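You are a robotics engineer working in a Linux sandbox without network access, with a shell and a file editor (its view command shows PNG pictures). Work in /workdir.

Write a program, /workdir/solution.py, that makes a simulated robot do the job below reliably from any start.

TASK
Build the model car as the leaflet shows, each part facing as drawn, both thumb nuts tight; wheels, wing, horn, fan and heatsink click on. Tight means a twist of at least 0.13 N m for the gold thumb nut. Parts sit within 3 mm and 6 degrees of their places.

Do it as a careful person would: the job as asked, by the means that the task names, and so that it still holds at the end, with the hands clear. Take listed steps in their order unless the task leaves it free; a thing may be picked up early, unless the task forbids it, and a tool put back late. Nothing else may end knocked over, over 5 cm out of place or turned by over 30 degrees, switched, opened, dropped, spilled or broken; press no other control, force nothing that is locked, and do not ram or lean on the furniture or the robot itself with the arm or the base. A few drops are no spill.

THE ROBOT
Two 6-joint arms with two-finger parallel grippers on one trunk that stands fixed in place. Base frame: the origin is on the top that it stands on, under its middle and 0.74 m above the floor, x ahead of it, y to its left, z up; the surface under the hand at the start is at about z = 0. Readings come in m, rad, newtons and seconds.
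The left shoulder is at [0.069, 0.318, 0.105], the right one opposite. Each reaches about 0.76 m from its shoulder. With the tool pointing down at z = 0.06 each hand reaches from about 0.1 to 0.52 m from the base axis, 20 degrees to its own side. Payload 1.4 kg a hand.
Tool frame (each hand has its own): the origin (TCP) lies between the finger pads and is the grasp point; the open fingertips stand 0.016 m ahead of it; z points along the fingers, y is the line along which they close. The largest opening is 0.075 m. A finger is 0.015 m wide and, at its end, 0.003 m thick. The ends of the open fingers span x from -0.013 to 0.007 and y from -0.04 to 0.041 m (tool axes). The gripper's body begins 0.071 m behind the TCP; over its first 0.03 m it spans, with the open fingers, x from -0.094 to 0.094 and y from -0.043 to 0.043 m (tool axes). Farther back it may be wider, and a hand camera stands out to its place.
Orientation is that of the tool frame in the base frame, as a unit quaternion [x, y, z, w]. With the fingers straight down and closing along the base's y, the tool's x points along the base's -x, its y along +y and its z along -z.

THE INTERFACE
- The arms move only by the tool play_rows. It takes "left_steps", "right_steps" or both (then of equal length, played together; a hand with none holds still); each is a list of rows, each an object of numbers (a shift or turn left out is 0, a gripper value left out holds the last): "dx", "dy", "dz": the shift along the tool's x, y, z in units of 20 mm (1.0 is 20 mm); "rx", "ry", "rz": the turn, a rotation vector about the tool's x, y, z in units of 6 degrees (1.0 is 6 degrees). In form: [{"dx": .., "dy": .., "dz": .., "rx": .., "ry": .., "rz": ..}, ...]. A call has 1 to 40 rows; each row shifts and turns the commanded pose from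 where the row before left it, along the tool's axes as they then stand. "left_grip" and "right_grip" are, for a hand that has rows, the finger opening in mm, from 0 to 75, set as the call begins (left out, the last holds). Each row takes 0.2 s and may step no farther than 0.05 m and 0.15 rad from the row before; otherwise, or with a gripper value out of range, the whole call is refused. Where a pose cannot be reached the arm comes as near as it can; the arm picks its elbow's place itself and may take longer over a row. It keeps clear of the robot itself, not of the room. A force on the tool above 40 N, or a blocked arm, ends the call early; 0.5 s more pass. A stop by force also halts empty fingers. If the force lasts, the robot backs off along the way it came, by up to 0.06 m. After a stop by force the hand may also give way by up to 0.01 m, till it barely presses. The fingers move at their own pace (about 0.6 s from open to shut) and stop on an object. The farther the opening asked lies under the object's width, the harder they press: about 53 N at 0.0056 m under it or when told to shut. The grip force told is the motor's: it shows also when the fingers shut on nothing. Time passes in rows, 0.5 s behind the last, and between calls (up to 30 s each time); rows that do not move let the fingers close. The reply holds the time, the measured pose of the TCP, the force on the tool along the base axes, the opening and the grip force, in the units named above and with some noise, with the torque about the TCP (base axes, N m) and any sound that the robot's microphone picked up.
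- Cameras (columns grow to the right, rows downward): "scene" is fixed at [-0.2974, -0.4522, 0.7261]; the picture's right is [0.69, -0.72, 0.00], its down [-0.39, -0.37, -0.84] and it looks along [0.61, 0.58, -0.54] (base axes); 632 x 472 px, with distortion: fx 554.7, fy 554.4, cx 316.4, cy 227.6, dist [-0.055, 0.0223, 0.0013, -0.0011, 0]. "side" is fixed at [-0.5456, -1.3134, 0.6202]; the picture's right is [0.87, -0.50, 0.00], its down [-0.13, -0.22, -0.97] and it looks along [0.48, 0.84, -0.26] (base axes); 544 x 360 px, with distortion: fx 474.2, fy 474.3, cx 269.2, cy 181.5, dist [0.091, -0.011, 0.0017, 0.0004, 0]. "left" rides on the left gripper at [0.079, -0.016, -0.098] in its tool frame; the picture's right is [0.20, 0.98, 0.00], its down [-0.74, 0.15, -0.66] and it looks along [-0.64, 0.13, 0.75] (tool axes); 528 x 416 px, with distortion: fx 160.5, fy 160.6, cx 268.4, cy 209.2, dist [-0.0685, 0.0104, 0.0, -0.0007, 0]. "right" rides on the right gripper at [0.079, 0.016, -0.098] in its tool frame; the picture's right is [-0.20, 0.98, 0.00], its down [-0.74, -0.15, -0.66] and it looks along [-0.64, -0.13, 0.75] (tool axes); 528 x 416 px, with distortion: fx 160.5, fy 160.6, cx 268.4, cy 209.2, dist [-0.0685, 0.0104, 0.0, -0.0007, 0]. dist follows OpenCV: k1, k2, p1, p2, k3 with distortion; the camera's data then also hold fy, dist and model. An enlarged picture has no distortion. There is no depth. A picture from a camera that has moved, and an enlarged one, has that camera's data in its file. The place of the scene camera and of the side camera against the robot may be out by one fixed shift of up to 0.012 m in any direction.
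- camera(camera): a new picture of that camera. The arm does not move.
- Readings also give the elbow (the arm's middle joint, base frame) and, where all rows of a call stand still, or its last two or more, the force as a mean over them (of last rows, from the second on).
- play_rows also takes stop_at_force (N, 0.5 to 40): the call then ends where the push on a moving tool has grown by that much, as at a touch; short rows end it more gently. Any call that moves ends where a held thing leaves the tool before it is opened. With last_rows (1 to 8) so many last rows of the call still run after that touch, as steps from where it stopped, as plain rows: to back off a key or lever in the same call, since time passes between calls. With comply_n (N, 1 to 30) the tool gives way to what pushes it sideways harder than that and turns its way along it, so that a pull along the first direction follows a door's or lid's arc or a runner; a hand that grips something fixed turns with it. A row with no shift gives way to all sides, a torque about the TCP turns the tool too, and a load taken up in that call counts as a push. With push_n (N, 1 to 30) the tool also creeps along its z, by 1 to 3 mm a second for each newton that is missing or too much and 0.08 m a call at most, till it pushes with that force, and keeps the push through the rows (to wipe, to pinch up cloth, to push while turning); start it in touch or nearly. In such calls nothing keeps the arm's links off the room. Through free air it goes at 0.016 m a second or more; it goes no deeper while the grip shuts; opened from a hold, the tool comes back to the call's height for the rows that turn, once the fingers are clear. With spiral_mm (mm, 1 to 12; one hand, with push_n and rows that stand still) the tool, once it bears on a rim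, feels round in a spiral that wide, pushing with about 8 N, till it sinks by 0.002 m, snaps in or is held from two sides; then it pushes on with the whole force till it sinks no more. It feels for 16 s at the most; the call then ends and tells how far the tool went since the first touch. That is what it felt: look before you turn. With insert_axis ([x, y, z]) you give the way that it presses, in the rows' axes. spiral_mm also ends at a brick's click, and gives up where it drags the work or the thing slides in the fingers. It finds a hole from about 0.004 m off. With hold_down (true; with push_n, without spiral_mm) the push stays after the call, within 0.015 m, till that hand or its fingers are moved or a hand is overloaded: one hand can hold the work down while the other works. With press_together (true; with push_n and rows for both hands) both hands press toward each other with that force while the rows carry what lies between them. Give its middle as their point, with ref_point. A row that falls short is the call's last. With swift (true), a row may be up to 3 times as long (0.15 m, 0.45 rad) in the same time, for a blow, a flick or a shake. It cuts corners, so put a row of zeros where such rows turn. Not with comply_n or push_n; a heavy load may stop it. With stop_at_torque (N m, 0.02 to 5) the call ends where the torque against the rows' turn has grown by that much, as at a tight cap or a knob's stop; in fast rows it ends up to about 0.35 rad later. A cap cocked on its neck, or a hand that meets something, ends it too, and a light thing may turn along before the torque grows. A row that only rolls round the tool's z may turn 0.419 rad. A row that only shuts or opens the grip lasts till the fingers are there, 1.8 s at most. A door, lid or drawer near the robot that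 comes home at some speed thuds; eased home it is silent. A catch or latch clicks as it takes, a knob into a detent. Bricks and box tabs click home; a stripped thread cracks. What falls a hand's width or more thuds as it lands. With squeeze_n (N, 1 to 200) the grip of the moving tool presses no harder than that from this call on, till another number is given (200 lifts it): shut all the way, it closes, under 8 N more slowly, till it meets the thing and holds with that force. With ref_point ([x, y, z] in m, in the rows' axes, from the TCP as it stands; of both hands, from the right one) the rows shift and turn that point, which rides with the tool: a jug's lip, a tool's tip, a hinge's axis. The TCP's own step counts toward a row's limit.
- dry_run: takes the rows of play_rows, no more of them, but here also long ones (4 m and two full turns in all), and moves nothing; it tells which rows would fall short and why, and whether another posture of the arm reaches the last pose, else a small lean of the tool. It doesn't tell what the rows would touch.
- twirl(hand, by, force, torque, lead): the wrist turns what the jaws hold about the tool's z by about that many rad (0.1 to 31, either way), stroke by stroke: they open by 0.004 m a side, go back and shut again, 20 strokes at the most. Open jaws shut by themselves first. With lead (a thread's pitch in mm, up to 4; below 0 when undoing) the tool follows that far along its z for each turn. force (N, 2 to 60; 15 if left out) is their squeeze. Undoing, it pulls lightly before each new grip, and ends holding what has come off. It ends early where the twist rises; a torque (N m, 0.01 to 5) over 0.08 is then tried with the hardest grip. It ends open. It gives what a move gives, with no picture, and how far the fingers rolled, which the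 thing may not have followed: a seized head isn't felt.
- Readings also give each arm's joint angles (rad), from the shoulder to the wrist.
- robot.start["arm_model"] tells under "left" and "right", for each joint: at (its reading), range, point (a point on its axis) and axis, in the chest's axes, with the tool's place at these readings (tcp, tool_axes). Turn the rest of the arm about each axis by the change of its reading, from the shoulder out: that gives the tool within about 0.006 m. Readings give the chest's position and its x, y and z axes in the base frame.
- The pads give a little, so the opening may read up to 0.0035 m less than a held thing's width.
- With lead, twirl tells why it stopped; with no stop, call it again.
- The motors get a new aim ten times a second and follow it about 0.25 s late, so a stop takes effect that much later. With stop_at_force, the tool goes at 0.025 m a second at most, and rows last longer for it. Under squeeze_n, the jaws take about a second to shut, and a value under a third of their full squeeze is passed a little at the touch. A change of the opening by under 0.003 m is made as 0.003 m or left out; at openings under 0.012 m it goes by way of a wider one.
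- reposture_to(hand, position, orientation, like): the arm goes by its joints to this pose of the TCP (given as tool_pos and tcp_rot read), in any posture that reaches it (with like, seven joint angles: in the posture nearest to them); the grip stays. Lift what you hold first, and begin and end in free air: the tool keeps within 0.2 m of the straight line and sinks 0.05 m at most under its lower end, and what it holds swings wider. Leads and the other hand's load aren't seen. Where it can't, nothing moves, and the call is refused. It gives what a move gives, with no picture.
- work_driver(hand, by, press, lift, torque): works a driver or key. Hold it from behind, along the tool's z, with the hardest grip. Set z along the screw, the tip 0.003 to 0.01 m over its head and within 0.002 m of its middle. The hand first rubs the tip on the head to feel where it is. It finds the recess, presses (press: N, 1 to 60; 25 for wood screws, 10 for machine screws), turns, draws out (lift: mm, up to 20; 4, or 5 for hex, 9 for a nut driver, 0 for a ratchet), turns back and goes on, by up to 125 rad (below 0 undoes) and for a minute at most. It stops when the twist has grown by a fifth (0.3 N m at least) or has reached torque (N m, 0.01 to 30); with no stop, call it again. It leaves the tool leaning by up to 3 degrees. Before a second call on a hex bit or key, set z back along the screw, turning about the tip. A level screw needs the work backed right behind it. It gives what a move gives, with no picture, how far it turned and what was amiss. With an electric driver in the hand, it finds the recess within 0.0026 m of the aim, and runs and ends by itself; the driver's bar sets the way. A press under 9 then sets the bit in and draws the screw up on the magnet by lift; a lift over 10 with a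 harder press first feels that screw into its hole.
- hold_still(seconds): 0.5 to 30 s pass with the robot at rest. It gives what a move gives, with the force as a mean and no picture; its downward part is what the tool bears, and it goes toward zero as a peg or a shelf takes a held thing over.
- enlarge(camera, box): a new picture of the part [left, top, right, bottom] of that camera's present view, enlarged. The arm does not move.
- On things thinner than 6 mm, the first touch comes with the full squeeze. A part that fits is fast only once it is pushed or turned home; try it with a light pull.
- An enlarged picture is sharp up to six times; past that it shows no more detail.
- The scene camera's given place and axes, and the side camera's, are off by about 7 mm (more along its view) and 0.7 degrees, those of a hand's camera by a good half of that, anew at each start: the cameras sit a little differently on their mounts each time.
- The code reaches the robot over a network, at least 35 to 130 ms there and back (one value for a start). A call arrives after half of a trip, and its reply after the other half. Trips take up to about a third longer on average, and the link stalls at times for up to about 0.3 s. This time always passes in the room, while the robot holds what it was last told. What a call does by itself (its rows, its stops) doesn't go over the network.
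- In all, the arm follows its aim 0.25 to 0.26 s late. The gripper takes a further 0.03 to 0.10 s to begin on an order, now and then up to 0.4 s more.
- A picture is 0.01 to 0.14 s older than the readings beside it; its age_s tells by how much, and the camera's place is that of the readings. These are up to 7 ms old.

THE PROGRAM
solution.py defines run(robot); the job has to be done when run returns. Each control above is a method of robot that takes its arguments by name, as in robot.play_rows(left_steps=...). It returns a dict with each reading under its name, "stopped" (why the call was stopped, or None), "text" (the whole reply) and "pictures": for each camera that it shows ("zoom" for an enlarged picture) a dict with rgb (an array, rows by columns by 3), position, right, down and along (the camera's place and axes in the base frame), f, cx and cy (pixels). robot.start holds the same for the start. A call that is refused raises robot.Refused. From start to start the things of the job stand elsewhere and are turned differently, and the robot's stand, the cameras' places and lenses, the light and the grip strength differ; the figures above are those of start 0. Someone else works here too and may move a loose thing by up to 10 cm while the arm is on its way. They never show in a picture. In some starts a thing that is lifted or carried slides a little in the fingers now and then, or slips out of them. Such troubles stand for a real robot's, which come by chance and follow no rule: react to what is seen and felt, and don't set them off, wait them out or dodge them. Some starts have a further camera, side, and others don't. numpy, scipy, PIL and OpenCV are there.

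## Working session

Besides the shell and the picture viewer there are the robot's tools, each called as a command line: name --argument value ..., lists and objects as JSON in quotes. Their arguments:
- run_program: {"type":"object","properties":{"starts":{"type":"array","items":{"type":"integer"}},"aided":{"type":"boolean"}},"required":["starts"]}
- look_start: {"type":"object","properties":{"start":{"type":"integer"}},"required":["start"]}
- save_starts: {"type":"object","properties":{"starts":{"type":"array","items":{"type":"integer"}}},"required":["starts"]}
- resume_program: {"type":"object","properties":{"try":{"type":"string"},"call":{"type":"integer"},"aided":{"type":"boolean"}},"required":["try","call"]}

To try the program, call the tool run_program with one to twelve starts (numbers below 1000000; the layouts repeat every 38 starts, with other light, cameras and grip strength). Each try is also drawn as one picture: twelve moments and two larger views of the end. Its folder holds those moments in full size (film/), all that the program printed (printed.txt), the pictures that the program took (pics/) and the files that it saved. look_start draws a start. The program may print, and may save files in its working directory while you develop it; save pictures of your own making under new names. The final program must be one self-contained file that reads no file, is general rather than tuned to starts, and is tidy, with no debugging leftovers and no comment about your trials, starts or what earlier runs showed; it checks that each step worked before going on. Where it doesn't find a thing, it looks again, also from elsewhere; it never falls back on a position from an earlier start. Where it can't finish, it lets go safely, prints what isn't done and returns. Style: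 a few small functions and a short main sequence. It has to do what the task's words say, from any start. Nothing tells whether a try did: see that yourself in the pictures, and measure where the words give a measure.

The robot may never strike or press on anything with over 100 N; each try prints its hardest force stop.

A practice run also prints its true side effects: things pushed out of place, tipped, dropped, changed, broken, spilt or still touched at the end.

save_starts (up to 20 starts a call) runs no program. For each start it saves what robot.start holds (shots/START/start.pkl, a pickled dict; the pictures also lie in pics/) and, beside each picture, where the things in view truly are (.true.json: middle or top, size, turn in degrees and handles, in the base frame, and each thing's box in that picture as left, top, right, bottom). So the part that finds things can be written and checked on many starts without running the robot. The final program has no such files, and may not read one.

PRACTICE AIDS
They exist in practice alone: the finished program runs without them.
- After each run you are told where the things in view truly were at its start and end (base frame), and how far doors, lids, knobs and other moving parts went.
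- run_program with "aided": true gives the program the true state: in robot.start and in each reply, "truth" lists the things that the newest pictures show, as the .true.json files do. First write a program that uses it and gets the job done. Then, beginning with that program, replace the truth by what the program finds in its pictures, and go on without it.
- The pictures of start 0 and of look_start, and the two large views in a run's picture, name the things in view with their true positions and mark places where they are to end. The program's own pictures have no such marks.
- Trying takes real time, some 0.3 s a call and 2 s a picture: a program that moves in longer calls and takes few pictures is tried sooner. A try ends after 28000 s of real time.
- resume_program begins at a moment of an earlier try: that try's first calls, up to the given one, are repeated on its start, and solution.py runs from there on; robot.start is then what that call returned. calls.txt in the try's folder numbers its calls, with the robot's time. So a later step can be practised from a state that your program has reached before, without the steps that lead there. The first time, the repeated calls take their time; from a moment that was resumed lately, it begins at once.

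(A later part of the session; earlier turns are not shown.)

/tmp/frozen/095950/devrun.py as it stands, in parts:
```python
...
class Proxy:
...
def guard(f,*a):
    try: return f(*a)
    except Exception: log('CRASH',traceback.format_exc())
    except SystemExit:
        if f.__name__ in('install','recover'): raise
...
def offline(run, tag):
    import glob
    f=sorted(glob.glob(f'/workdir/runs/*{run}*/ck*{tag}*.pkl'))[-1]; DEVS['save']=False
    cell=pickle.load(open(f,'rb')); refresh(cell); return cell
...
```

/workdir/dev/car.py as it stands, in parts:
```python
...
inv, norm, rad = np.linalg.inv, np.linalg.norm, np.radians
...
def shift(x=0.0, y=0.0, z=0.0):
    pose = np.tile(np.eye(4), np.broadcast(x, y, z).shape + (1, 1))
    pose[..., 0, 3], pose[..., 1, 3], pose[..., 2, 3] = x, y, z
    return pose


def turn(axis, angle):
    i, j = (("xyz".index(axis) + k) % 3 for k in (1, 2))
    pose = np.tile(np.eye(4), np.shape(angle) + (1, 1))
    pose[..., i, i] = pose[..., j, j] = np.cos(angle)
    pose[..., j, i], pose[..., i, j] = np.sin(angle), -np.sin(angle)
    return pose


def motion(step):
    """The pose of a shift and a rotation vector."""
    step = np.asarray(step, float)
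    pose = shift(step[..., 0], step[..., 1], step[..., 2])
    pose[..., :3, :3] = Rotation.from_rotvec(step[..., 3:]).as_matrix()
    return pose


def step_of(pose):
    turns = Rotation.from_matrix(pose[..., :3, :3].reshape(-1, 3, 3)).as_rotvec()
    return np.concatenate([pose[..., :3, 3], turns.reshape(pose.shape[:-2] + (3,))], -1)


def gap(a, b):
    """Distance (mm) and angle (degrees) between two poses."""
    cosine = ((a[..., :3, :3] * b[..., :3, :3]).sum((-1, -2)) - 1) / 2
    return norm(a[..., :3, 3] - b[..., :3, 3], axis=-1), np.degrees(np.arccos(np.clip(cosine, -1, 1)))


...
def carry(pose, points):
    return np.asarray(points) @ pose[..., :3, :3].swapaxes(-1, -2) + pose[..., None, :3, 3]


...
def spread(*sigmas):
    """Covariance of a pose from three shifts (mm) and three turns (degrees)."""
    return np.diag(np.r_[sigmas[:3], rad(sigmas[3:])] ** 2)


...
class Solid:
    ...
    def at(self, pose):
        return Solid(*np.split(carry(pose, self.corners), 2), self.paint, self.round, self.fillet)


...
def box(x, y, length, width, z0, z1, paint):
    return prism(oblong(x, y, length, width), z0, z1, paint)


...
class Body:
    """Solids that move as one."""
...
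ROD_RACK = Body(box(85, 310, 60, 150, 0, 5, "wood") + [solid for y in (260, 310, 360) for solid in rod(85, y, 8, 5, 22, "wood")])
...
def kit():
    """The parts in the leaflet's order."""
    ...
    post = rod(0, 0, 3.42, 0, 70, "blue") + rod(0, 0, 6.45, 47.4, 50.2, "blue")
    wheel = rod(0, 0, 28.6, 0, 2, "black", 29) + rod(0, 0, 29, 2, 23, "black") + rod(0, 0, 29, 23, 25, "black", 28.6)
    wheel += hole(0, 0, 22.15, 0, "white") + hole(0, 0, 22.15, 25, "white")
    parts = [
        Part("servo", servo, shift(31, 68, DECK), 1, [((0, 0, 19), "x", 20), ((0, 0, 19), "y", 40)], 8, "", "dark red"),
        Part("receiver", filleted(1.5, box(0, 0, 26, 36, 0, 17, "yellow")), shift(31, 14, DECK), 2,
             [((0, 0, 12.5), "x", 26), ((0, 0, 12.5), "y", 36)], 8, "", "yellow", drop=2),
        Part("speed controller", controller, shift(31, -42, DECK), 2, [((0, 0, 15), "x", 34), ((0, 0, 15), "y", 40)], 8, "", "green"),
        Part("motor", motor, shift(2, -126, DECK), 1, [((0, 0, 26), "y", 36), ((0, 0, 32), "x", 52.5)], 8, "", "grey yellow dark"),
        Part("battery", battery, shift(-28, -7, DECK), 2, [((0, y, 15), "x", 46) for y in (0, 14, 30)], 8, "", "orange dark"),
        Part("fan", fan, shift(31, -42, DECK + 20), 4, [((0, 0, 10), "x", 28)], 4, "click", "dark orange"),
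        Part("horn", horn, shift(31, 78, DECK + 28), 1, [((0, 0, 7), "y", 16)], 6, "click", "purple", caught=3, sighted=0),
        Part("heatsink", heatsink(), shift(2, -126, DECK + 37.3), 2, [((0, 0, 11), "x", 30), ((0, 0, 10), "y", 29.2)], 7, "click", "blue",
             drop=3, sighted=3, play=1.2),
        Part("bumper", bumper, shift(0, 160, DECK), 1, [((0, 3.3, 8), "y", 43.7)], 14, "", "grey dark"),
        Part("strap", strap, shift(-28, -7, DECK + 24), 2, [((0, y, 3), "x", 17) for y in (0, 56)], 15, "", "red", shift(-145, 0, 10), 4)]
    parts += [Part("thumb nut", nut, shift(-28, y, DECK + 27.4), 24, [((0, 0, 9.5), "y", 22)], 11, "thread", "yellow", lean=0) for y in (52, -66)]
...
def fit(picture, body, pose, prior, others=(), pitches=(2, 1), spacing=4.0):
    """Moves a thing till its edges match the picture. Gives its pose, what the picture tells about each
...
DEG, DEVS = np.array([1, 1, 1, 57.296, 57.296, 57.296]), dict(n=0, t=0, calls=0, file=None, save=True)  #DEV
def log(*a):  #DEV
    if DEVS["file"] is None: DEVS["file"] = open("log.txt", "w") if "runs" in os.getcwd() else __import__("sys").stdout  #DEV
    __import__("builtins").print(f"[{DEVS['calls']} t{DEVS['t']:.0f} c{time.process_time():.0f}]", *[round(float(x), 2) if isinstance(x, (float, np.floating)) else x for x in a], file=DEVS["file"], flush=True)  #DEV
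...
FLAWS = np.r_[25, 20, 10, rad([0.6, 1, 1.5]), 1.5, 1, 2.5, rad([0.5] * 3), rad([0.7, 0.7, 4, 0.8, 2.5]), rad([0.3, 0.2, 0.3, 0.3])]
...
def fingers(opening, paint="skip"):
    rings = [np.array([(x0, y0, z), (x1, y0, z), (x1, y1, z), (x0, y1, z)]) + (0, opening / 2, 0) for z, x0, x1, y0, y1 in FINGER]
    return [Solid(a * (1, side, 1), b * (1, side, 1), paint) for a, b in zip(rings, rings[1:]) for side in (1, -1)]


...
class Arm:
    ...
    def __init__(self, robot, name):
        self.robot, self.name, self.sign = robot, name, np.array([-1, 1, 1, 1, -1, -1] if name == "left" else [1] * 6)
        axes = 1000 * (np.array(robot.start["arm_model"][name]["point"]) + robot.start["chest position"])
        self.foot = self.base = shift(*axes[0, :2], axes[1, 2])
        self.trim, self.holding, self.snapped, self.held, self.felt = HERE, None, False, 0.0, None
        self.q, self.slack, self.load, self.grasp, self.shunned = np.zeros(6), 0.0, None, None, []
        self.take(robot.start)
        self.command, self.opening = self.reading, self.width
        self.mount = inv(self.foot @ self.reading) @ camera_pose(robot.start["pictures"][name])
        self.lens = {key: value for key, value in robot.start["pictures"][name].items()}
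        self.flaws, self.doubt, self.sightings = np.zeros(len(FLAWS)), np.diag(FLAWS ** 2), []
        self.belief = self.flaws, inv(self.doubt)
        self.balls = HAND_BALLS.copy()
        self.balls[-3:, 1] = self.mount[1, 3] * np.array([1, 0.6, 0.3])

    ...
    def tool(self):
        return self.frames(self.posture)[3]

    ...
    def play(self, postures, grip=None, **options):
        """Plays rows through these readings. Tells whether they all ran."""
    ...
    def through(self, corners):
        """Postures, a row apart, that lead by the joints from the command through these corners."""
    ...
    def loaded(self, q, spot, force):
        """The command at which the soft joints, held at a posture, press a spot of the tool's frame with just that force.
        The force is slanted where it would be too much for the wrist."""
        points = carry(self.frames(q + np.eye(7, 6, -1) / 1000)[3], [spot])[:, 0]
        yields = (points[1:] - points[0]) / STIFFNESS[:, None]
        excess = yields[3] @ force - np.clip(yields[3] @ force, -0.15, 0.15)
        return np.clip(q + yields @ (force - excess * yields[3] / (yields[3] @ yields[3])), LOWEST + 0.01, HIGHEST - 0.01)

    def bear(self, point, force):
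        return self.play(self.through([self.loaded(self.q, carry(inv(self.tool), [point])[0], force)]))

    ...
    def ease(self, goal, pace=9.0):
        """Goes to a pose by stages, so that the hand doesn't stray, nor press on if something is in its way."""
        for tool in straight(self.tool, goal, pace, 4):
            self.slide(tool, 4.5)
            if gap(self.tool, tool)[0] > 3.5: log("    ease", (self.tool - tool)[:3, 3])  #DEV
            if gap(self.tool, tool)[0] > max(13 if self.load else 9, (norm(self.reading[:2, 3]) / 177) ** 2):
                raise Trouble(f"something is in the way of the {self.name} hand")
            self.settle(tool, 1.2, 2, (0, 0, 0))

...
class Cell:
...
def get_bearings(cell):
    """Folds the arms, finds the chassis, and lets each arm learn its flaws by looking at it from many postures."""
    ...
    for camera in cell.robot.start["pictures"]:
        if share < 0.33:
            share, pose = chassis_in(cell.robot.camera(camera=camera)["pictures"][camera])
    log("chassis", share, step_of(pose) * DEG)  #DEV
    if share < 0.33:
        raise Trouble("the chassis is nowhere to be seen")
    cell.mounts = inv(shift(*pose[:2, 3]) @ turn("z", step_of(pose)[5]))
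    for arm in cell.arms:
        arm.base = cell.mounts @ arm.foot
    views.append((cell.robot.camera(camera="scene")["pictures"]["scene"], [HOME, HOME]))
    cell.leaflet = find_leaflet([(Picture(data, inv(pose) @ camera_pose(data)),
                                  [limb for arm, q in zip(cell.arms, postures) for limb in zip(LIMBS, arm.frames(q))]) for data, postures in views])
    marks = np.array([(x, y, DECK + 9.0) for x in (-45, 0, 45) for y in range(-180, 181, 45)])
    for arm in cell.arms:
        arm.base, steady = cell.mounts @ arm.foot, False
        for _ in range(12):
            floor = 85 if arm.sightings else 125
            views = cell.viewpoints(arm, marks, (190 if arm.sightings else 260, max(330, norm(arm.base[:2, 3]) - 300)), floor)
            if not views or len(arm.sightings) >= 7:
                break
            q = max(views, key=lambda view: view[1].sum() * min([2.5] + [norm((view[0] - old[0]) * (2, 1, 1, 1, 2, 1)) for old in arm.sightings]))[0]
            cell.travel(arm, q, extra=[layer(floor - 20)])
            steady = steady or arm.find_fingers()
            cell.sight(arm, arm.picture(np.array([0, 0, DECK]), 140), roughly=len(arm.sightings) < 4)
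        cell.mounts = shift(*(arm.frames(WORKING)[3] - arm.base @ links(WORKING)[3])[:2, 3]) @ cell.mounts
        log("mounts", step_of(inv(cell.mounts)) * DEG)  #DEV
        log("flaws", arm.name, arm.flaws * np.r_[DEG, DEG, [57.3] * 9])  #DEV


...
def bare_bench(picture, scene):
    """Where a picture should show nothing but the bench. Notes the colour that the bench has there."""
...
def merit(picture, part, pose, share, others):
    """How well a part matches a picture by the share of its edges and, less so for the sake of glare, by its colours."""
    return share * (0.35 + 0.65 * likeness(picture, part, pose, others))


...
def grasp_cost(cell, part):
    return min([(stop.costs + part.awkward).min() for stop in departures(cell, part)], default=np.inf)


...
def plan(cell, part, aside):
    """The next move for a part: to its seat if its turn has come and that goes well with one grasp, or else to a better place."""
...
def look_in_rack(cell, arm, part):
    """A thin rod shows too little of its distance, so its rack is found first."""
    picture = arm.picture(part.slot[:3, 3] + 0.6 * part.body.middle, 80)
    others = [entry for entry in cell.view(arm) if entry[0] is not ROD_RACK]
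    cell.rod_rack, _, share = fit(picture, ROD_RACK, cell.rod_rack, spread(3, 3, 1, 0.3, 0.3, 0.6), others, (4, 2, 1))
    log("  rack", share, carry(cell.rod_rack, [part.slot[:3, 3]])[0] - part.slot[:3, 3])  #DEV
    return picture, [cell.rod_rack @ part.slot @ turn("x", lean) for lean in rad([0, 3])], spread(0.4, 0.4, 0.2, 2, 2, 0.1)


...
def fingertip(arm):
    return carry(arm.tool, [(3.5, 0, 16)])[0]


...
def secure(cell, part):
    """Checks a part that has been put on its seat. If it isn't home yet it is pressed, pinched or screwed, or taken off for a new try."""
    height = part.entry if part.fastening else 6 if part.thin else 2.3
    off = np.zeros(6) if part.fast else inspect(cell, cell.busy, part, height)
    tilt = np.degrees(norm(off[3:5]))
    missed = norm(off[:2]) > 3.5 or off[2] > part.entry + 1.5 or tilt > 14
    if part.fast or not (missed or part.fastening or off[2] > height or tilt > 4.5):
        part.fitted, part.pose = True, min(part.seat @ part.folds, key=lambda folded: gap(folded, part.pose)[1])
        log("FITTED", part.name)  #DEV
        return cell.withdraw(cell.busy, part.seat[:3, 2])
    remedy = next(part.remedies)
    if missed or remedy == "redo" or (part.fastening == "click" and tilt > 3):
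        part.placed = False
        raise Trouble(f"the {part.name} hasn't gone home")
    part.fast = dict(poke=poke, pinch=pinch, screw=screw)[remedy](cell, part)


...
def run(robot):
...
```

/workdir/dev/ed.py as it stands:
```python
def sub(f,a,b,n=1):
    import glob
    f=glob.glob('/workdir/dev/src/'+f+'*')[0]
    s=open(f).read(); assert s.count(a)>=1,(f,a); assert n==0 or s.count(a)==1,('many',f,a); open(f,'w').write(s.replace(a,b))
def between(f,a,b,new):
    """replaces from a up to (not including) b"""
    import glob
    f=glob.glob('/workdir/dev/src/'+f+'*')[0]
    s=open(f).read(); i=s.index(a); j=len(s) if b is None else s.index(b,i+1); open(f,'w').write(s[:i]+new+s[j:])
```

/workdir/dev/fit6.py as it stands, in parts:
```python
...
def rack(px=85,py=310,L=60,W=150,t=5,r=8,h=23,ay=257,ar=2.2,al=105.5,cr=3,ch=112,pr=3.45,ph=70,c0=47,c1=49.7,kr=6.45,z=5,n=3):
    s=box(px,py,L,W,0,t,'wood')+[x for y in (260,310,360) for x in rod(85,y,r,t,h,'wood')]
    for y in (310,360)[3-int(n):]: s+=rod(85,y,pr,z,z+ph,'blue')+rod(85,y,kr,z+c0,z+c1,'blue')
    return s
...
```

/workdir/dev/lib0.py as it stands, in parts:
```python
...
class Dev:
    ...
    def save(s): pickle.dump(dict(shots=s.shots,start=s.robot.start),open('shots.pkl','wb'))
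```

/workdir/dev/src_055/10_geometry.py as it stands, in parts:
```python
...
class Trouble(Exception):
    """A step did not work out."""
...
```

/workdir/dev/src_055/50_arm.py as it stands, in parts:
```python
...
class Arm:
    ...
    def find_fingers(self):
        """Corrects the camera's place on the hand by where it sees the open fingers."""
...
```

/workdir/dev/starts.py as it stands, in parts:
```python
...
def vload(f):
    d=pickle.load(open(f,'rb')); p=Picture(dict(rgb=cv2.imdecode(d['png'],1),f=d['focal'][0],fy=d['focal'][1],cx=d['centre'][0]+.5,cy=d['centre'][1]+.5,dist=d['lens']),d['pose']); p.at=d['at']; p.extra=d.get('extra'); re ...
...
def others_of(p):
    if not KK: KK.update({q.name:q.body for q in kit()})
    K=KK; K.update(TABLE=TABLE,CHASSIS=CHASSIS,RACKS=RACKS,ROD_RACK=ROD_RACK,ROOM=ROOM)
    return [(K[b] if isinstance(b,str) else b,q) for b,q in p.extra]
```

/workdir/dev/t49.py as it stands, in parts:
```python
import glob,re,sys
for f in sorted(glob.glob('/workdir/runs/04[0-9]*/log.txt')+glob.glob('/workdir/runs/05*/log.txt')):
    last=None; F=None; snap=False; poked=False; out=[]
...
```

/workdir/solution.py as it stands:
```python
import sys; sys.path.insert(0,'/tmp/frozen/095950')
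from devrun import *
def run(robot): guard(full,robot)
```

View /tmp/a.png

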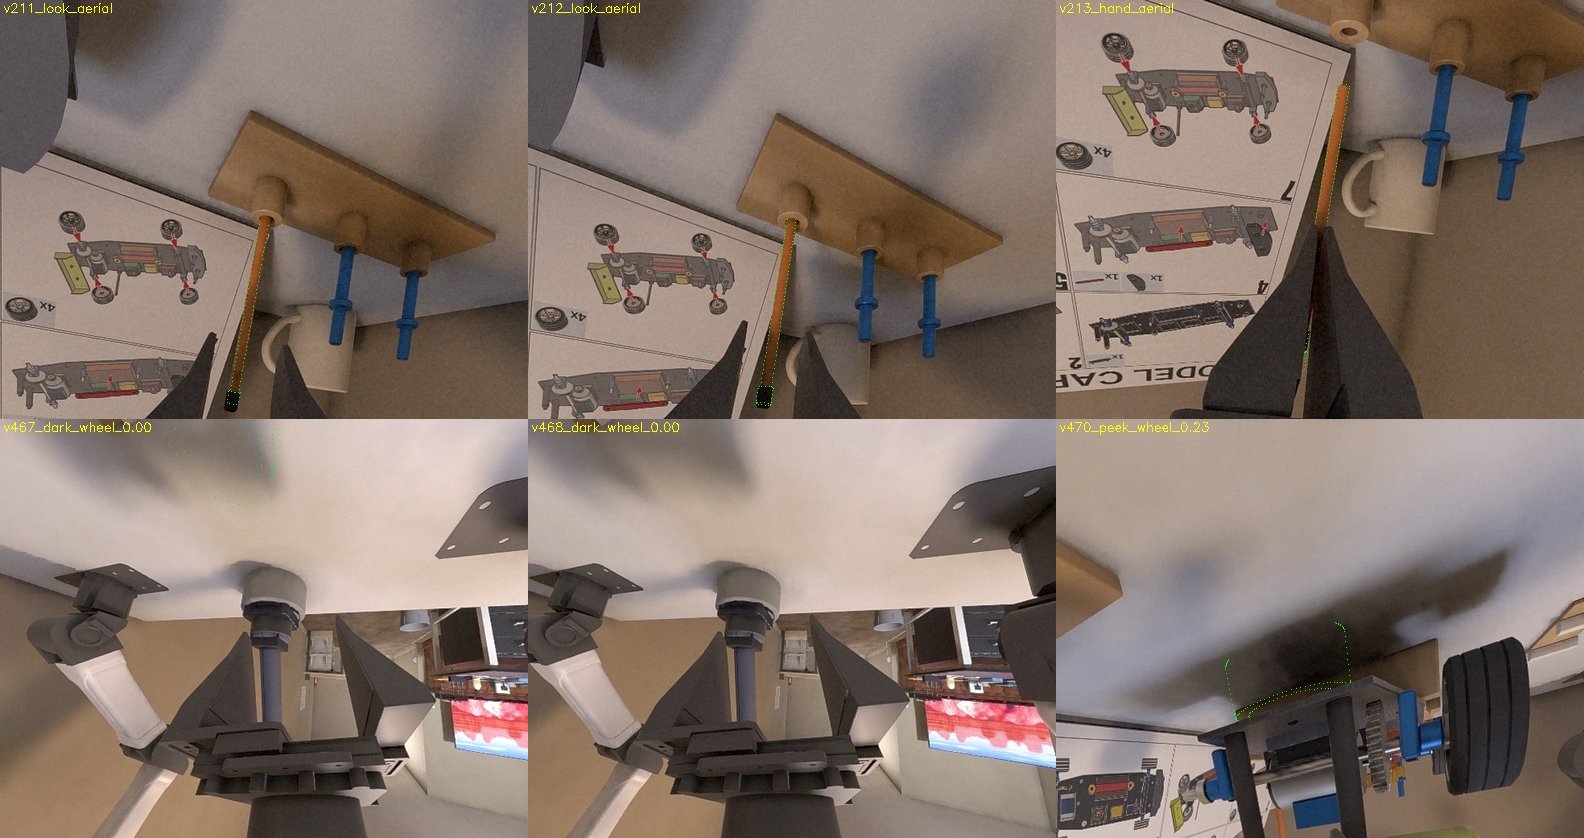

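```bash
cd /workdir/dev; grep -ln "imdecode" *.py | head -3; grep -h -B1 -A8 "imdecode" $(grep -ln "imdecode" *.py | head -1) | cut -c1-260 | head -24; sed -n '/^def fit/,/^def search/p' src/40_vision.py | cut -c1-200; grep -n "aerial =" -A1 src/30_models.py | cut -c1-200
```

```text
starts.py
t34.py
t55.py
def vload(f):
    d=pickle.load(open(f,'rb')); p=Picture(dict(rgb=cv2.imdecode(d['png'],1),f=d['focal'][0],fy=d['focal'][1],cx=d['centre'][0]+.5,cy=d['centre'][1]+.5,dist=d['lens']),d['pose']); p.at=d['at']; p.extra=d.get('extra'); return p
KK={}
def others_of(p):
    if not KK: KK.update({q.name:q.body for q in kit()})
    K=KK; K.update(TABLE=TABLE,CHASSIS=CHASSIS,RACKS=RACKS,ROD_RACK=ROD_RACK,ROOM=ROOM)
    return [(K[b] if isinstance(b,str) else b,q) for b,q in p.extra]
def fit(picture, body, pose, prior, others=(), pitches=(2, 1), spacing=4.0):
    """Moves a thing till its edges match the picture. Gives its pose, what the picture tells about each
    small motion in its own frame, and the share of edges that were found."""
    guess, trust, told, share = pose, inv(prior), np.zeros((6, 6)), 0.0
    probes = np.diag([0.1] * 3 + [0.001] * 3)
    for pitch in pitches:
        outline = Outline(picture, body, pose, others, spacing * max(1, pitch / 2))
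        if len(outline.local) < 12:
            return guess, np.zeros((6, 6)), 0.0
        places, weights = outline.peaks(pitch)
        slopes = (outline.offsets(pose @ motion(probes)) / probes.diagonal()[:, None]).T
        noise = max(1, outline.counts.sum() / 25) * (0.5 * pitch) ** 2
        for width in pitch * np.array([4, 3, 3, 2, 2, 1.5, 1.5, 1, 1, 0.8, 0.8]):
            misses = places - outline.offsets(pose)[:, None]
            votes = weights * np.exp(-0.5 * (misses / width) ** 2)
            votes *= outline.counts[:, None] / (votes.sum(1, keepdims=True) + 0.15)
            told = slopes.T @ (slopes * votes.sum(1, keepdims=True)) / noise
            pull = slopes.T @ (votes * misses).sum(1) / noise - trust @ step_of(inv(guess) @ pose)
            pose = pose @ motion(np.linalg.solve(told + trust, pull))
        share = np.average((weights * (np.abs(misses) < 1.2 * pitch)).max(1), weights=outline.counts)
    return pose, told, share


def search(picture, body, poses, radius, others=()):
141:    aerial = rod(0, 0, 2.2, 0, 105.5, "orange") + rod(0, 0, 3, 105.5, 112, "black")
142-    post = rod(0, 0, 3.42, 0, 70, "blue") + rod(0, 0, 6.45, 47.4, 50.2, "blue")
```

```bash
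cd /workdir; python3 -c "
from PIL import Image
im=Image.open('runs/055_start299/film.png'); print(im.size); w,h=im.size; im.crop((0,int(h*0.58),w,h)).save('/tmp/a.png')"
```

```text
(1280, 1000)
```

View /tmp/a.png

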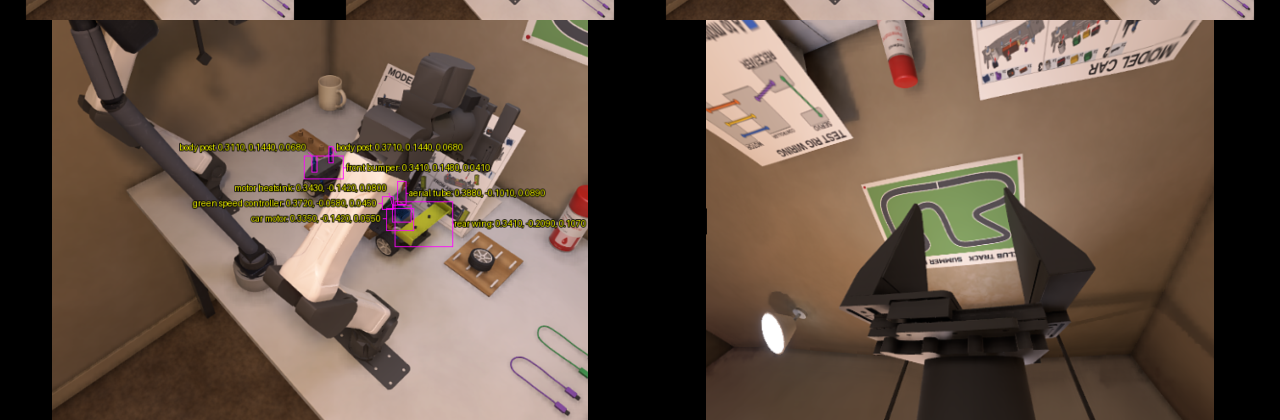

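```bash
cd /workdir/dev; export OMP_NUM_THREADS=1; cat > t72.py <<'E'
from devrun import *
from starts import vload, others_of
import glob, re
DEVS['save']=False
def alt(f):
    p=vload(f); run=os.path.dirname(f); n=[l for l in open(run+'/log.txt') if '] fingers ' in l]; k=sorted(glob.glob(run+'/v*_fingers.pkl')).index(f)
    off=np.array(re.findall(r'\[([^\]]*)\]',n[k])[1].split(),float)/DEG; tool=p.at@inv(motion(off))
    body=Body(fingers(75,'black')); backdrop=(Body(box(0,0,2000,2000,200,210,'table')),tool); t=time.time()
    offs=np.r_[5*np.eye(3),-5*np.eye(3)]; offs=np.r_[offs,2.2*offs]
    gs=[fit(p,body,tool@shift(*o),spread(5,5,5,.03,.03,.03),[backdrop],(4,2))[0] for o in offs]
    rs=sorted([fit(p,body,g,spread(2,2,2,.2,.2,.2),[backdrop],(1,1))+(i,) for i,g in enumerate(gs)],key=lambda r:-r[2])
    o=[r for r in rs if gap(r[0],rs[0][0])[0]>2.5]
    print(run[-3:],n[k].split()[4],'old',(off*DEG)[:3].round(1),n[k].split()[5],'new',(step_of(inv(tool)@rs[0][0])*DEG).round(1),round(rs[0][2],2),'next',(round(o[0][2],2),step_of(inv(tool)@o[0][0])[:3].round(0)) if o else '',sum(gap(r[0],rs[0][0])[0]<1.5 for r in rs),round(time.time()-t,1),flush=True)
for f in sorted(glob.glob('../runs/055_*/v*_fingers.pkl')): alt(f)
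E
python3 t72.py 2>&1 | sed 's/np.float64//g; s/array//g; s/  */ /g' | cut -c1-150 | head -30; grep -n "RACKS =" -A3 src/30_models.py | cut -c1-220; grep -n "def fixtures" -A14 src/60_cell.py | cut -c1-200; grep -n "def racked" -B1 -A12 src/30_models.py | cut -c1-200
```

```text
266 left old [ 5.3 4.4 -0.8] 0.42 new [ 5.4 4.4 -0.9 -0.1 -0.2 -0.1] 0.41 next ((0.34), ([5., 4., 6.])) 7 0.8
266 right old [-0.2 0.2 3.3] 0.5 new [-0.1 0.3 3.1 0.1 0.1 -0.1] 0.5 next ((0.28), ([10., 0., 18.])) 8 0.7
276 left old [-3.7 2.1 2.8] 0.53 new [-3.8 2.1 3.1 -0. -0. 0.1] 0.54 next ((0.37), ([0., 2., 8.])) 7 0.7
276 right old [-2.3 -2.7 0.6] 0.54 new [-2.3 -2.7 0.5 -0.2 0.1 -0. ] 0.54 next ((0.33), ([ 3., -3., 10.])) 8 0.8
281 left old [2.6 1.7 1.2] 0.44 new [2.8 1.7 1.2 0.8 0.3 0.6] 0.44 next ((0.4), ([-3., 1., -7.])) 4 0.5
281 right old [ 3.6 -2.1 -5.6] 0.46 new [ 3.7 -2.1 -5.8 -0.2 -0. 0.1] 0.46 next ((0.29), ([12., 1., -3.])) 7 0.5
282 left old [-4.8 -1.7 -2. ] 0.43 new [-4.8 -1.7 -2. -0.1 0. -0. ] 0.42 next ((0.34), ([-1., -1., 3.])) 6 0.5
282 right old [-1.4 0.4 2.2] 0.51 new [-1.4 0.4 2.1 -0.2 0. 0. ] 0.5 next ((0.32), ([ 8., 0., 17.])) 9 0.6
283 left old [-1.8 1.8 1.2] 0.48 new [-1.9 1.8 1.4 -0.4 -0.1 -0.2] 0.49 next ((0.32), ([ 8., 2., 16.])) 8 0.7
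283 right old [-1.3 3.5 0.2] 0.51 new [-1.4 3.5 0.4 -0.1 0.1 0.3] 0.52 next ((0.4), ([ 6., 4., 12.])) 8 0.7
289 left old [ 4.8 -2.6 -2. ] 0.48 new [ 4.8 -2.6 -2. -0.1 -0.3 0.1] 0.48 next ((0.23), ([-0., 1., 7.])) 7 0.5
289 right old [ 0.2 5.9 -5.4] 0.49 new [ 0.2 5.9 -5.4 0.1 -0. 0.2] 0.49 next ((0.3), ([-8., 0., 10.])) 2 0.5
295 left old [-5.1 -1.6 0.1] 0.53 new [-5.2 -1.6 0.2 0. 0. -0.1] 0.54 next ((0.32), ([ 1., -6., -9.])) 9 0.5
295 right old [-3.4 -2.1 2.8] 0.5 new [-3.4 -2.1 3. 0.2 0. 0.1] 0.51 next ((0.32), ([ 6., -2., 18.])) 7 0.5
297 left old [-3. -1. -2.7] 0.48 new [-3. -1.1 -2.7 0. 0. -0.1] 0.48 next ((0.21), ([13., -0., 13.])) 9 0.6
297 right old [-5.6 -1.2 -5.8] 0.54 new [-5.7 -1.2 -5.6 0.1 0.1 -0. ] 0.55 next ((0.3), ([ -1., 2., -12.])) 7 0.7
299 left old [-5.5 -1.7 10.3] 0.5 new [-5.7 -1.8 11. -0.2 -0.1 0. ] 0.5 next ((0.38), ([ 6., 2., -9.])) 7 0.8
299 right old [ 6.5 -1.7 -3.2] 0.58 new [ 6.4 -1.7 -3.1 -0.3 -0. 0. ] 0.55 next ((0.3), ([-1., 0., 9.])) 7 0.8
301 left old [ 3.6 -0.7 -6.9] 0.5 new [ 3.7 -0.7 -7. -0.1 -0. -0.3] 0.47 next ((0.4), ([ 7., -0., -1.])) 8 0.5
301 right old [-6.3 -3.9 1.3] 0.52 new [-6.2 -3.9 1.1 -0.3 0.2 0.1] 0.51 next ((0.37), ([-1., -5., -8.])) 5 0.5
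302 left old [ 7.5 -1.3 -3.9] 0.52 new [ 7.5 -1.3 -3.9 0. -0.1 0. ] 0.52 next ((0.26), ([ 0., -4., 10.])) 4 0.5
302 right old [-3. -4.2 -0.4] 0.56 new [-3. -4.2 -0.4 -0.3 0.2 0.1] 0.56 next ((0.27), ([ 3., 1., -10.])) 7 0.5
303 left old [-4.4 3.7 -1.1] 0.51 new [-4.5 3.7 -1. -0.1 0.1 -0.1] 0.52 next ((0.44), ([ 0., 5., -9.])) 5 0.5
303 right old [-2.1 -4.3 3.3] 0.5 new [-2.1 -4.3 3.3 -0.2 0.2 -0.1] 0.53 next ((0.32), ([ 4., -5., 12.])) 8 0.5
16:    def fixtures(self):
17-        feet = [(FOOT, arm.base @ shift(*arm.flaws[:2], -arm.foot[2, 3])) for arm in self.arms]
18-        return [(TABLE, HERE), (CHASSIS, HERE), (RACKS, self.bench), (ROD_RACK, self.rod_rack), (ROOM, self.bench), (LEAFLET, self.leaflet),
19-                (TRUNK, self.mounts), *feet]
20-
21-    def scene(self, arm, *without):
22-        """Everything that an arm could run into or that could be in its view, but these parts."""
23-        parts = [(part.body, part.pose) for part in self.parts if part.pose is not None and part not in without and part is not arm.load]
24-        return [*self.fixtures(), *self.arms[arm is self.arms[0]].bulk(), *parts]
25-
26-    def view(self, arm, *without):
27-        """The scene, with the arm's own hand and load."""
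28-        load = [(arm.load.body, arm.tool @ inv(arm.grasp))] if arm.load and arm.load not in without else []
29-        return self.scene(arm, *without) + [arm.hand()] + load
30-
105-    @property
106:    def racked(self):
107-        return self.slot is not None and gap(self.pose, self.slot)[0] < 25 and self.pose[:3, 2] @ self.slot[:3, 2] > 0.9
108-
109-    def lose(self, place):
110-        self.pose, self.lost_at, self.placed = None, place, False
111-
112-
113-def heatsink():
114-    def arch(y):
115-        return np.sqrt(19.6 ** 2 - y ** 2) - 11.4
116-
117-    fins = [solid for y in np.arange(-3.5, 4) * 3.98 for solid in box(0, y, 30, 1.4, arch(y) - 1, 17, "blue")]
118-    ys = np.linspace(-14.6, 14.6, 5)
```

```bash
cd /workdir/dev; export OMP_NUM_THREADS=1; cat > t73.py <<'E'
from devrun import *
from starts import vload, others_of
import glob, re
DEVS['save']=False
A=kit()[13]
for f in sorted(glob.glob('../runs/05[45]_*/v*_look_aerial.pkl')):
    p=vload(f); ot=others_of(p); rack=[q for b,q in ot if b is ROD_RACK][0]; bare_bench(p,ot); s=f[12:20]
    for d in 2,0.6:
        fits=[fit(p,A.body,rack@A.slot@turn('x',l),spread(.4,.4,.2,d,d,.1),ot,(3,2,1)) for l in rad([0,3.3])]
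        pose,_,share=max(fits,key=lambda r:merit(p,A,r[0],r[2],ot))
        s+=f' | {(step_of(inv(rack@A.slot)@pose)*DEG)[3:5].round(1)} {share:.2f}'
    print(s)
E
python3 t73.py 2>&1 | sed 's/  */ /g' | paste - - | cut -c1-150 | head -28
```

```text
Traceback (most recent call last):	 File "/workdir/dev/t73.py", line 7, in <module>
 File "/workdir/dev/starts.py", line 17, in others_of	 return [(K[b] if isinstance(b,str) else b,q) for b,q in p.extra]
 ~^^^	KeyError: 'LEAFLET'
```

```bash
cd /workdir/dev; export OMP_NUM_THREADS=1; sed -i 's/ROOM=ROOM)/ROOM=ROOM,LEAFLET=LEAFLET,TRUNK=TRUNK,FOOT=FOOT)/' starts.py; python3 t73.py 2>&1 | sed 's/  */ /g' | paste - - | cut -c1-150 | head -28; grep -n "^RACKS" -A3 src/30_models.py | cut -c1-250; grep -n "wheel =" -A3 src/30_models.py | cut -c1-250; sed -n '/def find_grasps/,/return self.slot/p' src/30_models.py | cut -c1-220
```

```text
start252 | [ 2.4 -0.6] 0.58 | [ 2.4 -0.2] 0.59	start252 | [ 3.2 -7. ] 0.62 | [ 2.2 -0. ] 0.59
start253 | [ 4.1 -3.3] 0.78 | [ 3.4 -2.2] 0.76	start253 | [ 4.7 -4.2] 0.84 | [ 2.4 -0.9] 0.79
start254 | [ 2.8 -1. ] 0.52 | [ 2.3 -0.7] 0.52	start254 | [ 3.8 -1.9] 0.50 | [ 3.6 -1.7] 0.51
start255 | [ 2.9 -1.4] 0.60 | [ 2.3 -0.9] 0.63	start255 | [ 4. -2.1] 0.64 | [ 2.9 -1.3] 0.60
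start256 | [ 4.1 -3.2] 0.80 | [ 3.1 -1.8] 0.78	start256 | [ 4.5 -3.7] 0.85 | [ 2.5 -0.9] 0.79
start257 | [ 4.1 -3.1] 0.78 | [ 3.1 -1.7] 0.72	start257 | [ 4.4 -3.6] 0.81 | [ 2.6 -1.2] 0.76
start258 | [1.7 6.4] 0.72 | [ 2.5 -0.5] 0.72	start258 | [ 2.6 -0.9] 0.70 | [ 2.6 -0.6] 0.71
start259 | [-1.3 9.1] 0.69 | [ 2.1 -0.2] 0.52	start259 | [ 4.7 -7.3] 0.68 | [ 2.3 -0.5] 0.70
start260 | [ 4.7 -2.6] 0.62 | [ 3.5 -1.6] 0.57	start260 | [1.2 0.2] 0.63 | [0.6 0.6] 0.66
start261 | [ 1.6 -6.4] 0.66 | [ 2.6 -0.6] 0.62	start261 | [ 2.2 -4.4] 0.67 | [ 2.8 -0.6] 0.67
start262 | [ 2.9 -1.4] 0.77 | [ 2.7 -1.1] 0.76	start262 | [ 4.4 -3.4] 0.79 | [ 2.6 -1. ] 0.79
start263 | [ 3.6 -4. ] 0.73 | [ 2.6 -1.1] 0.70	start263 | [ 3.8 -4.3] 0.79 | [1.9 0.3] 0.75
start266 | [ 2.8 -1.2] 0.70 | [ 2.7 -1.1] 0.71	start266 | [ 3.6 -2. ] 0.69 | [ 2.2 -0.6] 0.68
start276 | [ 6.9 -4.2] 0.66 | [0.9 0.4] 0.69	start276 | [ 3.6 -1.7] 0.72 | [ 2.9 -1.1] 0.74
start281 | [ 3.1 -6.6] 0.69 | [ 2.5 -0.4] 0.67	start281 | [ 3.1 -3.8] 0.66 | [ 2.6 -0.6] 0.65
start282 | [ 3.4 -3.9] 0.72 | [ 2.5 -1. ] 0.68	start282 | [ 2.4 -0.9] 0.65 | [1.7 0.8] 0.72
start283 | [ 4.3 -3.5] 0.74 | [ 3.8 -2.6] 0.72	start283 | [ 4.9 -4.1] 0.74 | [ 4. -2.8] 0.73
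start289 | [ 2.8 -5.9] 0.73 | [ 2.3 -0. ] 0.73	start289 | [ 2.9 -3.7] 0.71 | [ 2.6 -0.6] 0.71
start295 | [ 4.4 -3.5] 0.81 | [ 3.2 -1.7] 0.76	start295 | [ 5. -4.4] 0.83 | [ 2.4 -0.9] 0.80
start297 | [-1.6 9.2] 0.65 | [ 2.3 -0.5] 0.53	start297 | [ 4.7 -7.1] 0.72 | [1.9 0.4] 0.67
start297 | [-0.9 -0.5] 0.15 | [1.8 0.2] 0.17	start297 | [0.2 6.3] 0.17 | [ 1.8 -0.1] 0.15
start297 | [5.5 2.9] 0.16 | [3. 1.3] 0.18	start297 | [ 7.8 -0.6] 0.14 | [ 6.9 -0.4] 0.10
start299 | [ 1.7 -6. ] 0.72 | [ 2.6 -0.6] 0.69	start299 | [ 2. -4.9] 0.71 | [ 2.6 -0.9] 0.71
start301 | [ 3.5 -4. ] 0.76 | [ 2.5 -0.9] 0.72	start301 | [ 3.9 -4.6] 0.75 | [ 2.5 -1. ] 0.73
start302 | [ 2.7 -2.4] 0.68 | [2.3 0. ] 0.70	start302 | [ 2.8 -3.4] 0.68 | [ 2.3 -0.2] 0.67
start303 | [ 2.7 -2.1] 0.79 | [ 2.5 -0.4] 0.78	start303 | [ 3. -3.1] 0.77 | [ 2.4 -0.1] 0.74
52:RACKS, ROOM, UNDER_DECK = Body(racks()), Body(surroundings()), Body(prism(PLATE, -100, 100, "skip"))
53-ROD_RACK = Body(box(85, 310, 60, 150, 0, 5, "wood") + [solid for y in (260, 310, 360) for solid in rod(85, y, 8, 5, 22, "wood")])
54-
55-
143:    wheel = rod(0, 0, 28.6, 0, 2, "black", 29) + rod(0, 0, 29, 2, 23, "black") + rod(0, 0, 29, 23, 25, "black", 28.6)
144-    wheel += hole(0, 0, 22.15, 0, "white") + hole(0, 0, 22.15, 25, "white")
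145-    parts = [
146-        Part("servo", servo, shift(31, 68, DECK), 1, [((0, 0, 19), "x", 20), ((0, 0, 19), "y", 40)], 8, "", "dark red"),
    def find_grasps(self, skews, pace):
        """Lists the poses of the hand on the part. Fingers that close on it askew can only take it to another place on the bench."""
        rows = []
        for (point, axis, width), flip, pitch, depth, skew in itertools.product(self.grips, (0, np.pi), rad(np.arange(0, 360, pace)), (6, 10, 13), rad(skews)):
            frame = turn("z", np.pi / 2) if axis == "x" else HERE if axis == "y" else turn("x", np.arctan2(axis[2], axis[1]))
            frame = turn("z", skew) @ frame @ turn("y", pitch) @ turn("z", flip)
            if (flip == 0 or len(self.folds) % 2 or any(point[:2])) and not (skew and frame[2, 2] > -0.4):
                awkward = (np.arccos(-frame[2, 2]) / 0.8) ** 2 + (depth - 6) ** 2 / 30 + norm(point[:2]) / 15 + 12 * np.sqrt(abs(skew))
                rows.append((shift(*point) @ frame @ shift(3 - 0.4 * depth, 0, -depth), width, awkward + max(0, width - 53) / 2.5, skew))
        grasps, widths, awkward, skews = (np.array(column, float) for column in zip(*rows))
        fits = np.zeros(len(rows), bool)
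        for wider in range(14):
            untried = ~fits & (widths < 68) & ((skews != 0) | (wider == 0))
            hands = carry(grasps[untried] @ shift(z=[[0], [-8]]), hand_at(widths[untried] + 3))
            fits[untried] = clearance([(self.body, HERE)], hands, HAND_BALLS[:, 3]).min((0, 2)) > 0
            widths[~fits] += 3
        self.grasps, self.widths, self.awkward, self.skews = grasps[fits], widths[fits], awkward[fits], skews[fits]
        steepness = unit(carry(self.grasps, [(79, 0, -98)])[:, 0])[:, 2]  # of the camera's view; a level one tells no depth
        self.blind = np.maximum(0, 7 - 18 * steepness) * (3 if self.fastening == "click" else self.slot is None)
        self.final = (-self.grasps[:, 2, 2] > np.cos(rad(self.lean + 1))) & (self.skews == 0)

    @property
    def middle(self):
        return carry(self.pose, [self.body.middle])[0]

    @property
    def racked(self):
        return self.slot is not None and gap(self.pose, self.slot)[0] < 25 and self.pose[:3, 2] @ self.slot[:3, 2] > 0.9
```

```bash
cd /workdir/dev; export OMP_NUM_THREADS=1; cat > /tmp/e.py <<'E'
import sys; sys.path.insert(0,'/workdir/dev')
from ed import *
between('50','    def find_fingers(self):','        return share > 0.4\n','''    def find_fingers(self):
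        """Corrects the camera's place on the hand by where it sees the open fingers, if it sees them better than before."""
        picture, body = self.picture(carry(self.tool, [(0, 0, -4)])[0], 42), Body(fingers(self.width, "black"))
        backdrop = (Body(box(0, 0, 2000, 2000, 200, 210, "table")), self.tool)
        for offset in np.concatenate([far * np.eye(3) for far in (5, -5, 11, -11)]):
            guess = fit(picture, body, self.tool @ shift(*offset), spread(5, 5, 5, 0.03, 0.03, 0.03), [backdrop], (4, 2))[0]
            pose, _, share = fit(picture, body, guess, spread(2, 2, 2, 0.2, 0.2, 0.2), [backdrop], (1, 1))
            if (sureness := share - gap(pose, self.tool)[1] / 10) > self.sureness:
                log("fingers", self.name, share, sureness, step_of(inv(self.tool @ self.mount @ inv(self.first)) @ pose) * DEG)  #DEV
                self.mount, self.sureness = inv(pose) @ picture.pose, sureness
''')
E
cat ed.py | head -20; sed -n '/    def picture/,/    def find_fingers/p' src/50_arm.py | cut -c1-200; sed -n '/^def racks/,/^def /p' src/30_models.py | cut -c1-220
```

```text
def sub(f,a,b,n=1):
    import glob
    f=glob.glob('/workdir/dev/src/'+f+'*')[0]
    s=open(f).read(); assert s.count(a)>=1,(f,a); assert n==0 or s.count(a)==1,('many',f,a); open(f,'w').write(s.replace(a,b))
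def between(f,a,b,new):
    """replaces from a up to (not including) b"""
    import glob
    f=glob.glob('/workdir/dev/src/'+f+'*')[0]
    s=open(f).read(); i=s.index(a); j=len(s) if b is None else s.index(b,i+1); open(f,'w').write(s[:i]+new+s[j:])
    def picture(self, point=None, radius=None):
        """A picture from the hand; with a point, an enlarged one of the ball round it."""
        camera = self.tool @ self.mount
        if point is None:
            return Picture(self.robot.camera(camera=self.name)["pictures"][self.name], camera)
        wide = Picture(self.lens, camera)
        corners = wide.pixels(point + radius * unit(np.array(list(itertools.product((-1, 0, 1), repeat=3)))))
        zoom = np.clip((wide.size / (np.ptp(corners, axis=0) + 1)).min(), 1.1, 5)
        corner = np.clip((corners.min(0) + corners.max(0) - wide.size / zoom) / 2, 0, wide.size - wide.size / zoom)
        frame = [int(value) for value in np.r_[corner, corner + wide.size / zoom]]
        return Picture(self.robot.enlarge(camera=self.name, box=frame)["pictures"]["zoom"], camera)

    def find_fingers(self):
def racks():
    solids = box(90, -326, 150, 135, 0, 4, "wood") + box(-145, 0, 28, 120, 0, 2, "wood")
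    solids += [solid for x in (50, 130) for y in (-271, -311, -340, -380) for solid in box(x, y, 28, 5, 4, 12, "white")]
    return solids + box(-145, 35, 27, 8, 2, 10, "white") + box(-145, -35, 27, 8, 2, 10, "white")


def surroundings():
```

```bash
cd /workdir/dev; export OMP_NUM_THREADS=1; cat > /tmp/e.py <<'E'
import sys; sys.path.insert(0,'/workdir/dev')
from ed import *
between('50','    def find_fingers(self):',None,'''    def find_fingers(self):
        """Corrects the camera's place on the hand by where it sees the open fingers, if it sees them better than before."""
        picture, body = self.picture(carry(self.tool, [(0, 0, -4)])[0], 42), Body(fingers(self.width, "black"))
        backdrop = (Body(box(0, 0, 2000, 2000, 200, 210, "table")), self.tool)
        for offset in np.concatenate([far * np.eye(3) for far in (5, -5, 11, -11)]):
            guess = fit(picture, body, self.tool @ shift(*offset), spread(5, 5, 5, 0.03, 0.03, 0.03), [backdrop], (4, 2))[0]
            pose, _, share = fit(picture, body, guess, spread(2, 2, 2, 0.2, 0.2, 0.2), [backdrop], (1, 1))
            sureness = share - gap(pose, self.tool)[1] / 10
            if sureness > max(0.35, self.sureness):
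                log("fingers", self.name, share, sureness, step_of(inv(self.tool) @ pose) * DEG)  #DEV
                self.mount, self.sureness = inv(pose) @ picture.pose, sureness


''')
sub('50','self.flaws, self.doubt, self.sightings = np.zeros(len(FLAWS)), np.diag(FLAWS ** 2), []','self.flaws, self.doubt, self.sightings, self.sureness = np.zeros(len(FLAWS)), np.diag(FLAWS ** 2), [], 0')
sub('50','self.lens = {key: value for key, value in robot.start["pictures"][name].items()}','self.lens = dict(robot.start["pictures"][name])')
sub('60','arm.base, steady = cell.mounts @ arm.foot, False','arm.base = cell.mounts @ arm.foot')
sub('60','            steady = steady or arm.find_fingers()\n','            if len(arm.sightings) < 3 or not arm.sureness:\n                arm.find_fingers()\n')
sub('50','''        return self.play(self.through([self.loaded(self.q, carry(inv(self.tool), [point])[0], force)]))''','''        """Presses a point with a force, in calls so short that the arm isn't taken to be blocked."""
        return all(self.play([q, q]) for q in self.through([self.loaded(self.q, carry(inv(self.tool), [point])[0], force)])[:-1])''')
sub('50','''                raise Trouble(f"something is in the way of the {self.name} hand")''','''                self.shunned.append(goal)
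                raise Trouble(f"something is in the way of the {self.name} hand")''')
sub('90','for lean in rad([0, 3])], spread(0.4, 0.4, 0.2, 2, 2, 0.1)','for lean in rad([0, 3.3])], spread(0.4, 0.4, 0.2, 0.6, 0.6, 0.1)')
sub('30','8, "", "grey yellow dark"),','8, "", "grey yellow dark",\n             caught=2.5),')
sub('90','6 if part.thin else 2.3','6 if part.thin else 1.6')
sub('90','''    if missed or remedy == "redo" or (part.fastening == "click" and tilt > 3):''','''    if missed or remedy == "redo" or part.name == "motor" or (part.fastening == "click" and tilt > 3):''')
E
python3 /tmp/e.py; python3 build.py 2>/dev/null || (cd ..; python3 dev/build.py); cd ..; python3 dev/lint.py | grep -v "^unused "; grep -n "def gap" -A6 dev/src/10_geometry.py; grep -h "INSPECT" runs/05[345]_*/log.txt | grep -v "nut\|wing\|wheel\|post\|aerial\|fan\|horn\|heatsink" | sed 's/.*INSPECT \([a-z ]*\) \[.*\[ */\1 /' | awk '{z=$(NF-3); if (z>1.2) printf "%s %.1f; ", $1, z}'; echo; cat dev/build.py
```

```text
args line line 1122
52:def gap(a, b):
53-    """Distance (mm) and angle (degrees) between two poses."""
54-    cosine = ((a[..., :3, :3] * b[..., :3, :3]).sum((-1, -2)) - 1) / 2
55-    return norm(a[..., :3, 3] - b[..., :3, 3], axis=-1), np.degrees(np.arccos(np.clip(cosine, -1, 1)))
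56-
57-
58-def straight(start, goal, pace, turning):
receiver 1.5; motor 2.3; motor 3.0; motor 3.4; motor 2.5; motor 3.3; motor 2.5; motor 3.0; motor 2.2; receiver 1.7; 
import glob,sys
s=''.join(open(f).read() for f in sorted(glob.glob('/workdir/dev/src/*.py'))).rstrip()+'\n'
open('/workdir/dev/car.py','w').write(s)
if '--final' in sys.argv: open('/workdir/solution.py','w').write(''.join(l for l in s.splitlines(True) if '#DEV' not in l))
```

```bash
cd /workdir/dev; export OMP_NUM_THREADS=1; cat > t74.py <<'E'
from devrun import *
import glob
car.log=lambda *a:print(*[np.round(x,1) if isinstance(x,(float,np.ndarray)) else x for x in a])
for run,tag in ('055_start299','2096'),('055_start301','done_body'),('055_start295','done_body'),('055_start283','done_body'),('055_start276','done_body'):
  for k in 16,19:
    cell=offline(run,tag); w=cell.parts[k]
    for p in cell.parts[16:k]: p.pose=p.seat; p.placed=p.fitted=True
    w.placed=w.fitted=False; w.pose=shift(90,-326,6.1) if k==19 else shift(50,-291,12); t=time.time()
    try:
        print(run,k,'cost',grasp_cost(cell,w)); s,e=plan(cell,w,False)
    except Trouble as x: print('  T',x)
E
python3 t74.py 2>&1 | cut -c1-170 | head -40; grep -h "slipped out" ../runs/0[45]*/log.txt | sed 's/.*TROUBLE the //; s/ has.*//' | sort | uniq -c | tr '\n' ' '; ls -d ../runs/0[45]* | wc -l
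```

```text
055_start299 16 cost 2.622305458120012
  direct wheel 4.3 ideal 3.8 [inf 2.6]
  plan wheel right total 4.3 seat way [ 0.  0. 38.] width 58.0 tilt 36.0 skew 0.0 cost 4.3
055_start299 19 cost 3.215747772754322
  direct wheel inf ideal 7.3 [inf 3.2]
  T no grasp takes the wheel to its seat
055_start301 16 cost 2.935477310443879
  direct wheel inf ideal 4.0 [6.  2.9]
  plan wheel right total 10.4 [-131.9 -153.5] way [ 0.  0. 38.] width 58.0 tilt 12.0 skew 0.0 cost 4.2
055_start301 19 cost 3.3005270324622944
  direct wheel inf ideal 9.8 [4.5 3.3]
  T no grasp takes the wheel to its seat
055_start295 16 cost 2.9353761498964643
  direct wheel inf ideal 3.8 [6.  2.9]
  plan wheel right total 10.5 [-286.9 -301.7] way [ 0.  0. 38.] width 58.0 tilt 24.0 skew 0.0 cost 4.4
055_start295 19 cost 3.350391480683726
  direct wheel inf ideal 8.5 [4.  3.4]
  T no grasp takes the wheel to its seat
055_start283 16 cost 2.93469020316452
  direct wheel inf ideal 3.5 [6.  2.9]
  plan wheel right total 10.1 [-131.3 -262. ] way [ 0.  0. 38.] width 58.0 tilt 24.0 skew 0.0 cost 4.4
055_start283 19 cost 3.356282437468888
  direct wheel inf ideal 7.6 [3.6 3.4]
  T no grasp takes the wheel to its seat
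055_start276 16 cost 2.9104560685125906
  direct wheel 5.8 ideal 3.5 [2.9 3.4]
  plan wheel left total 5.8 seat way [ 0.  0. 38.] width 58.0 tilt 12.0 skew 0.0 cost 5.8
055_start276 19 cost 3.294055743752713
  direct wheel inf ideal 7.8 [3.3 4. ]
  T no grasp takes the wheel to its seat
      2 battery       1 fan       1 heatsink       2 motor       1 receiver       1 strap       2 wheel       1 wing 117
```

```bash
cd /workdir; dev/full; cat >> solution.py <<'E'
def short(robot):
    cell=Cell(Proxy(robot)); get_bearings(cell); a=cell.arms[1]; log('bear', a.bear(fingertip(a), 6*UP), a.bear(fingertip(a), -2*UP))
def run(robot): guard(short,robot)
E
```

```text
(no output)
```

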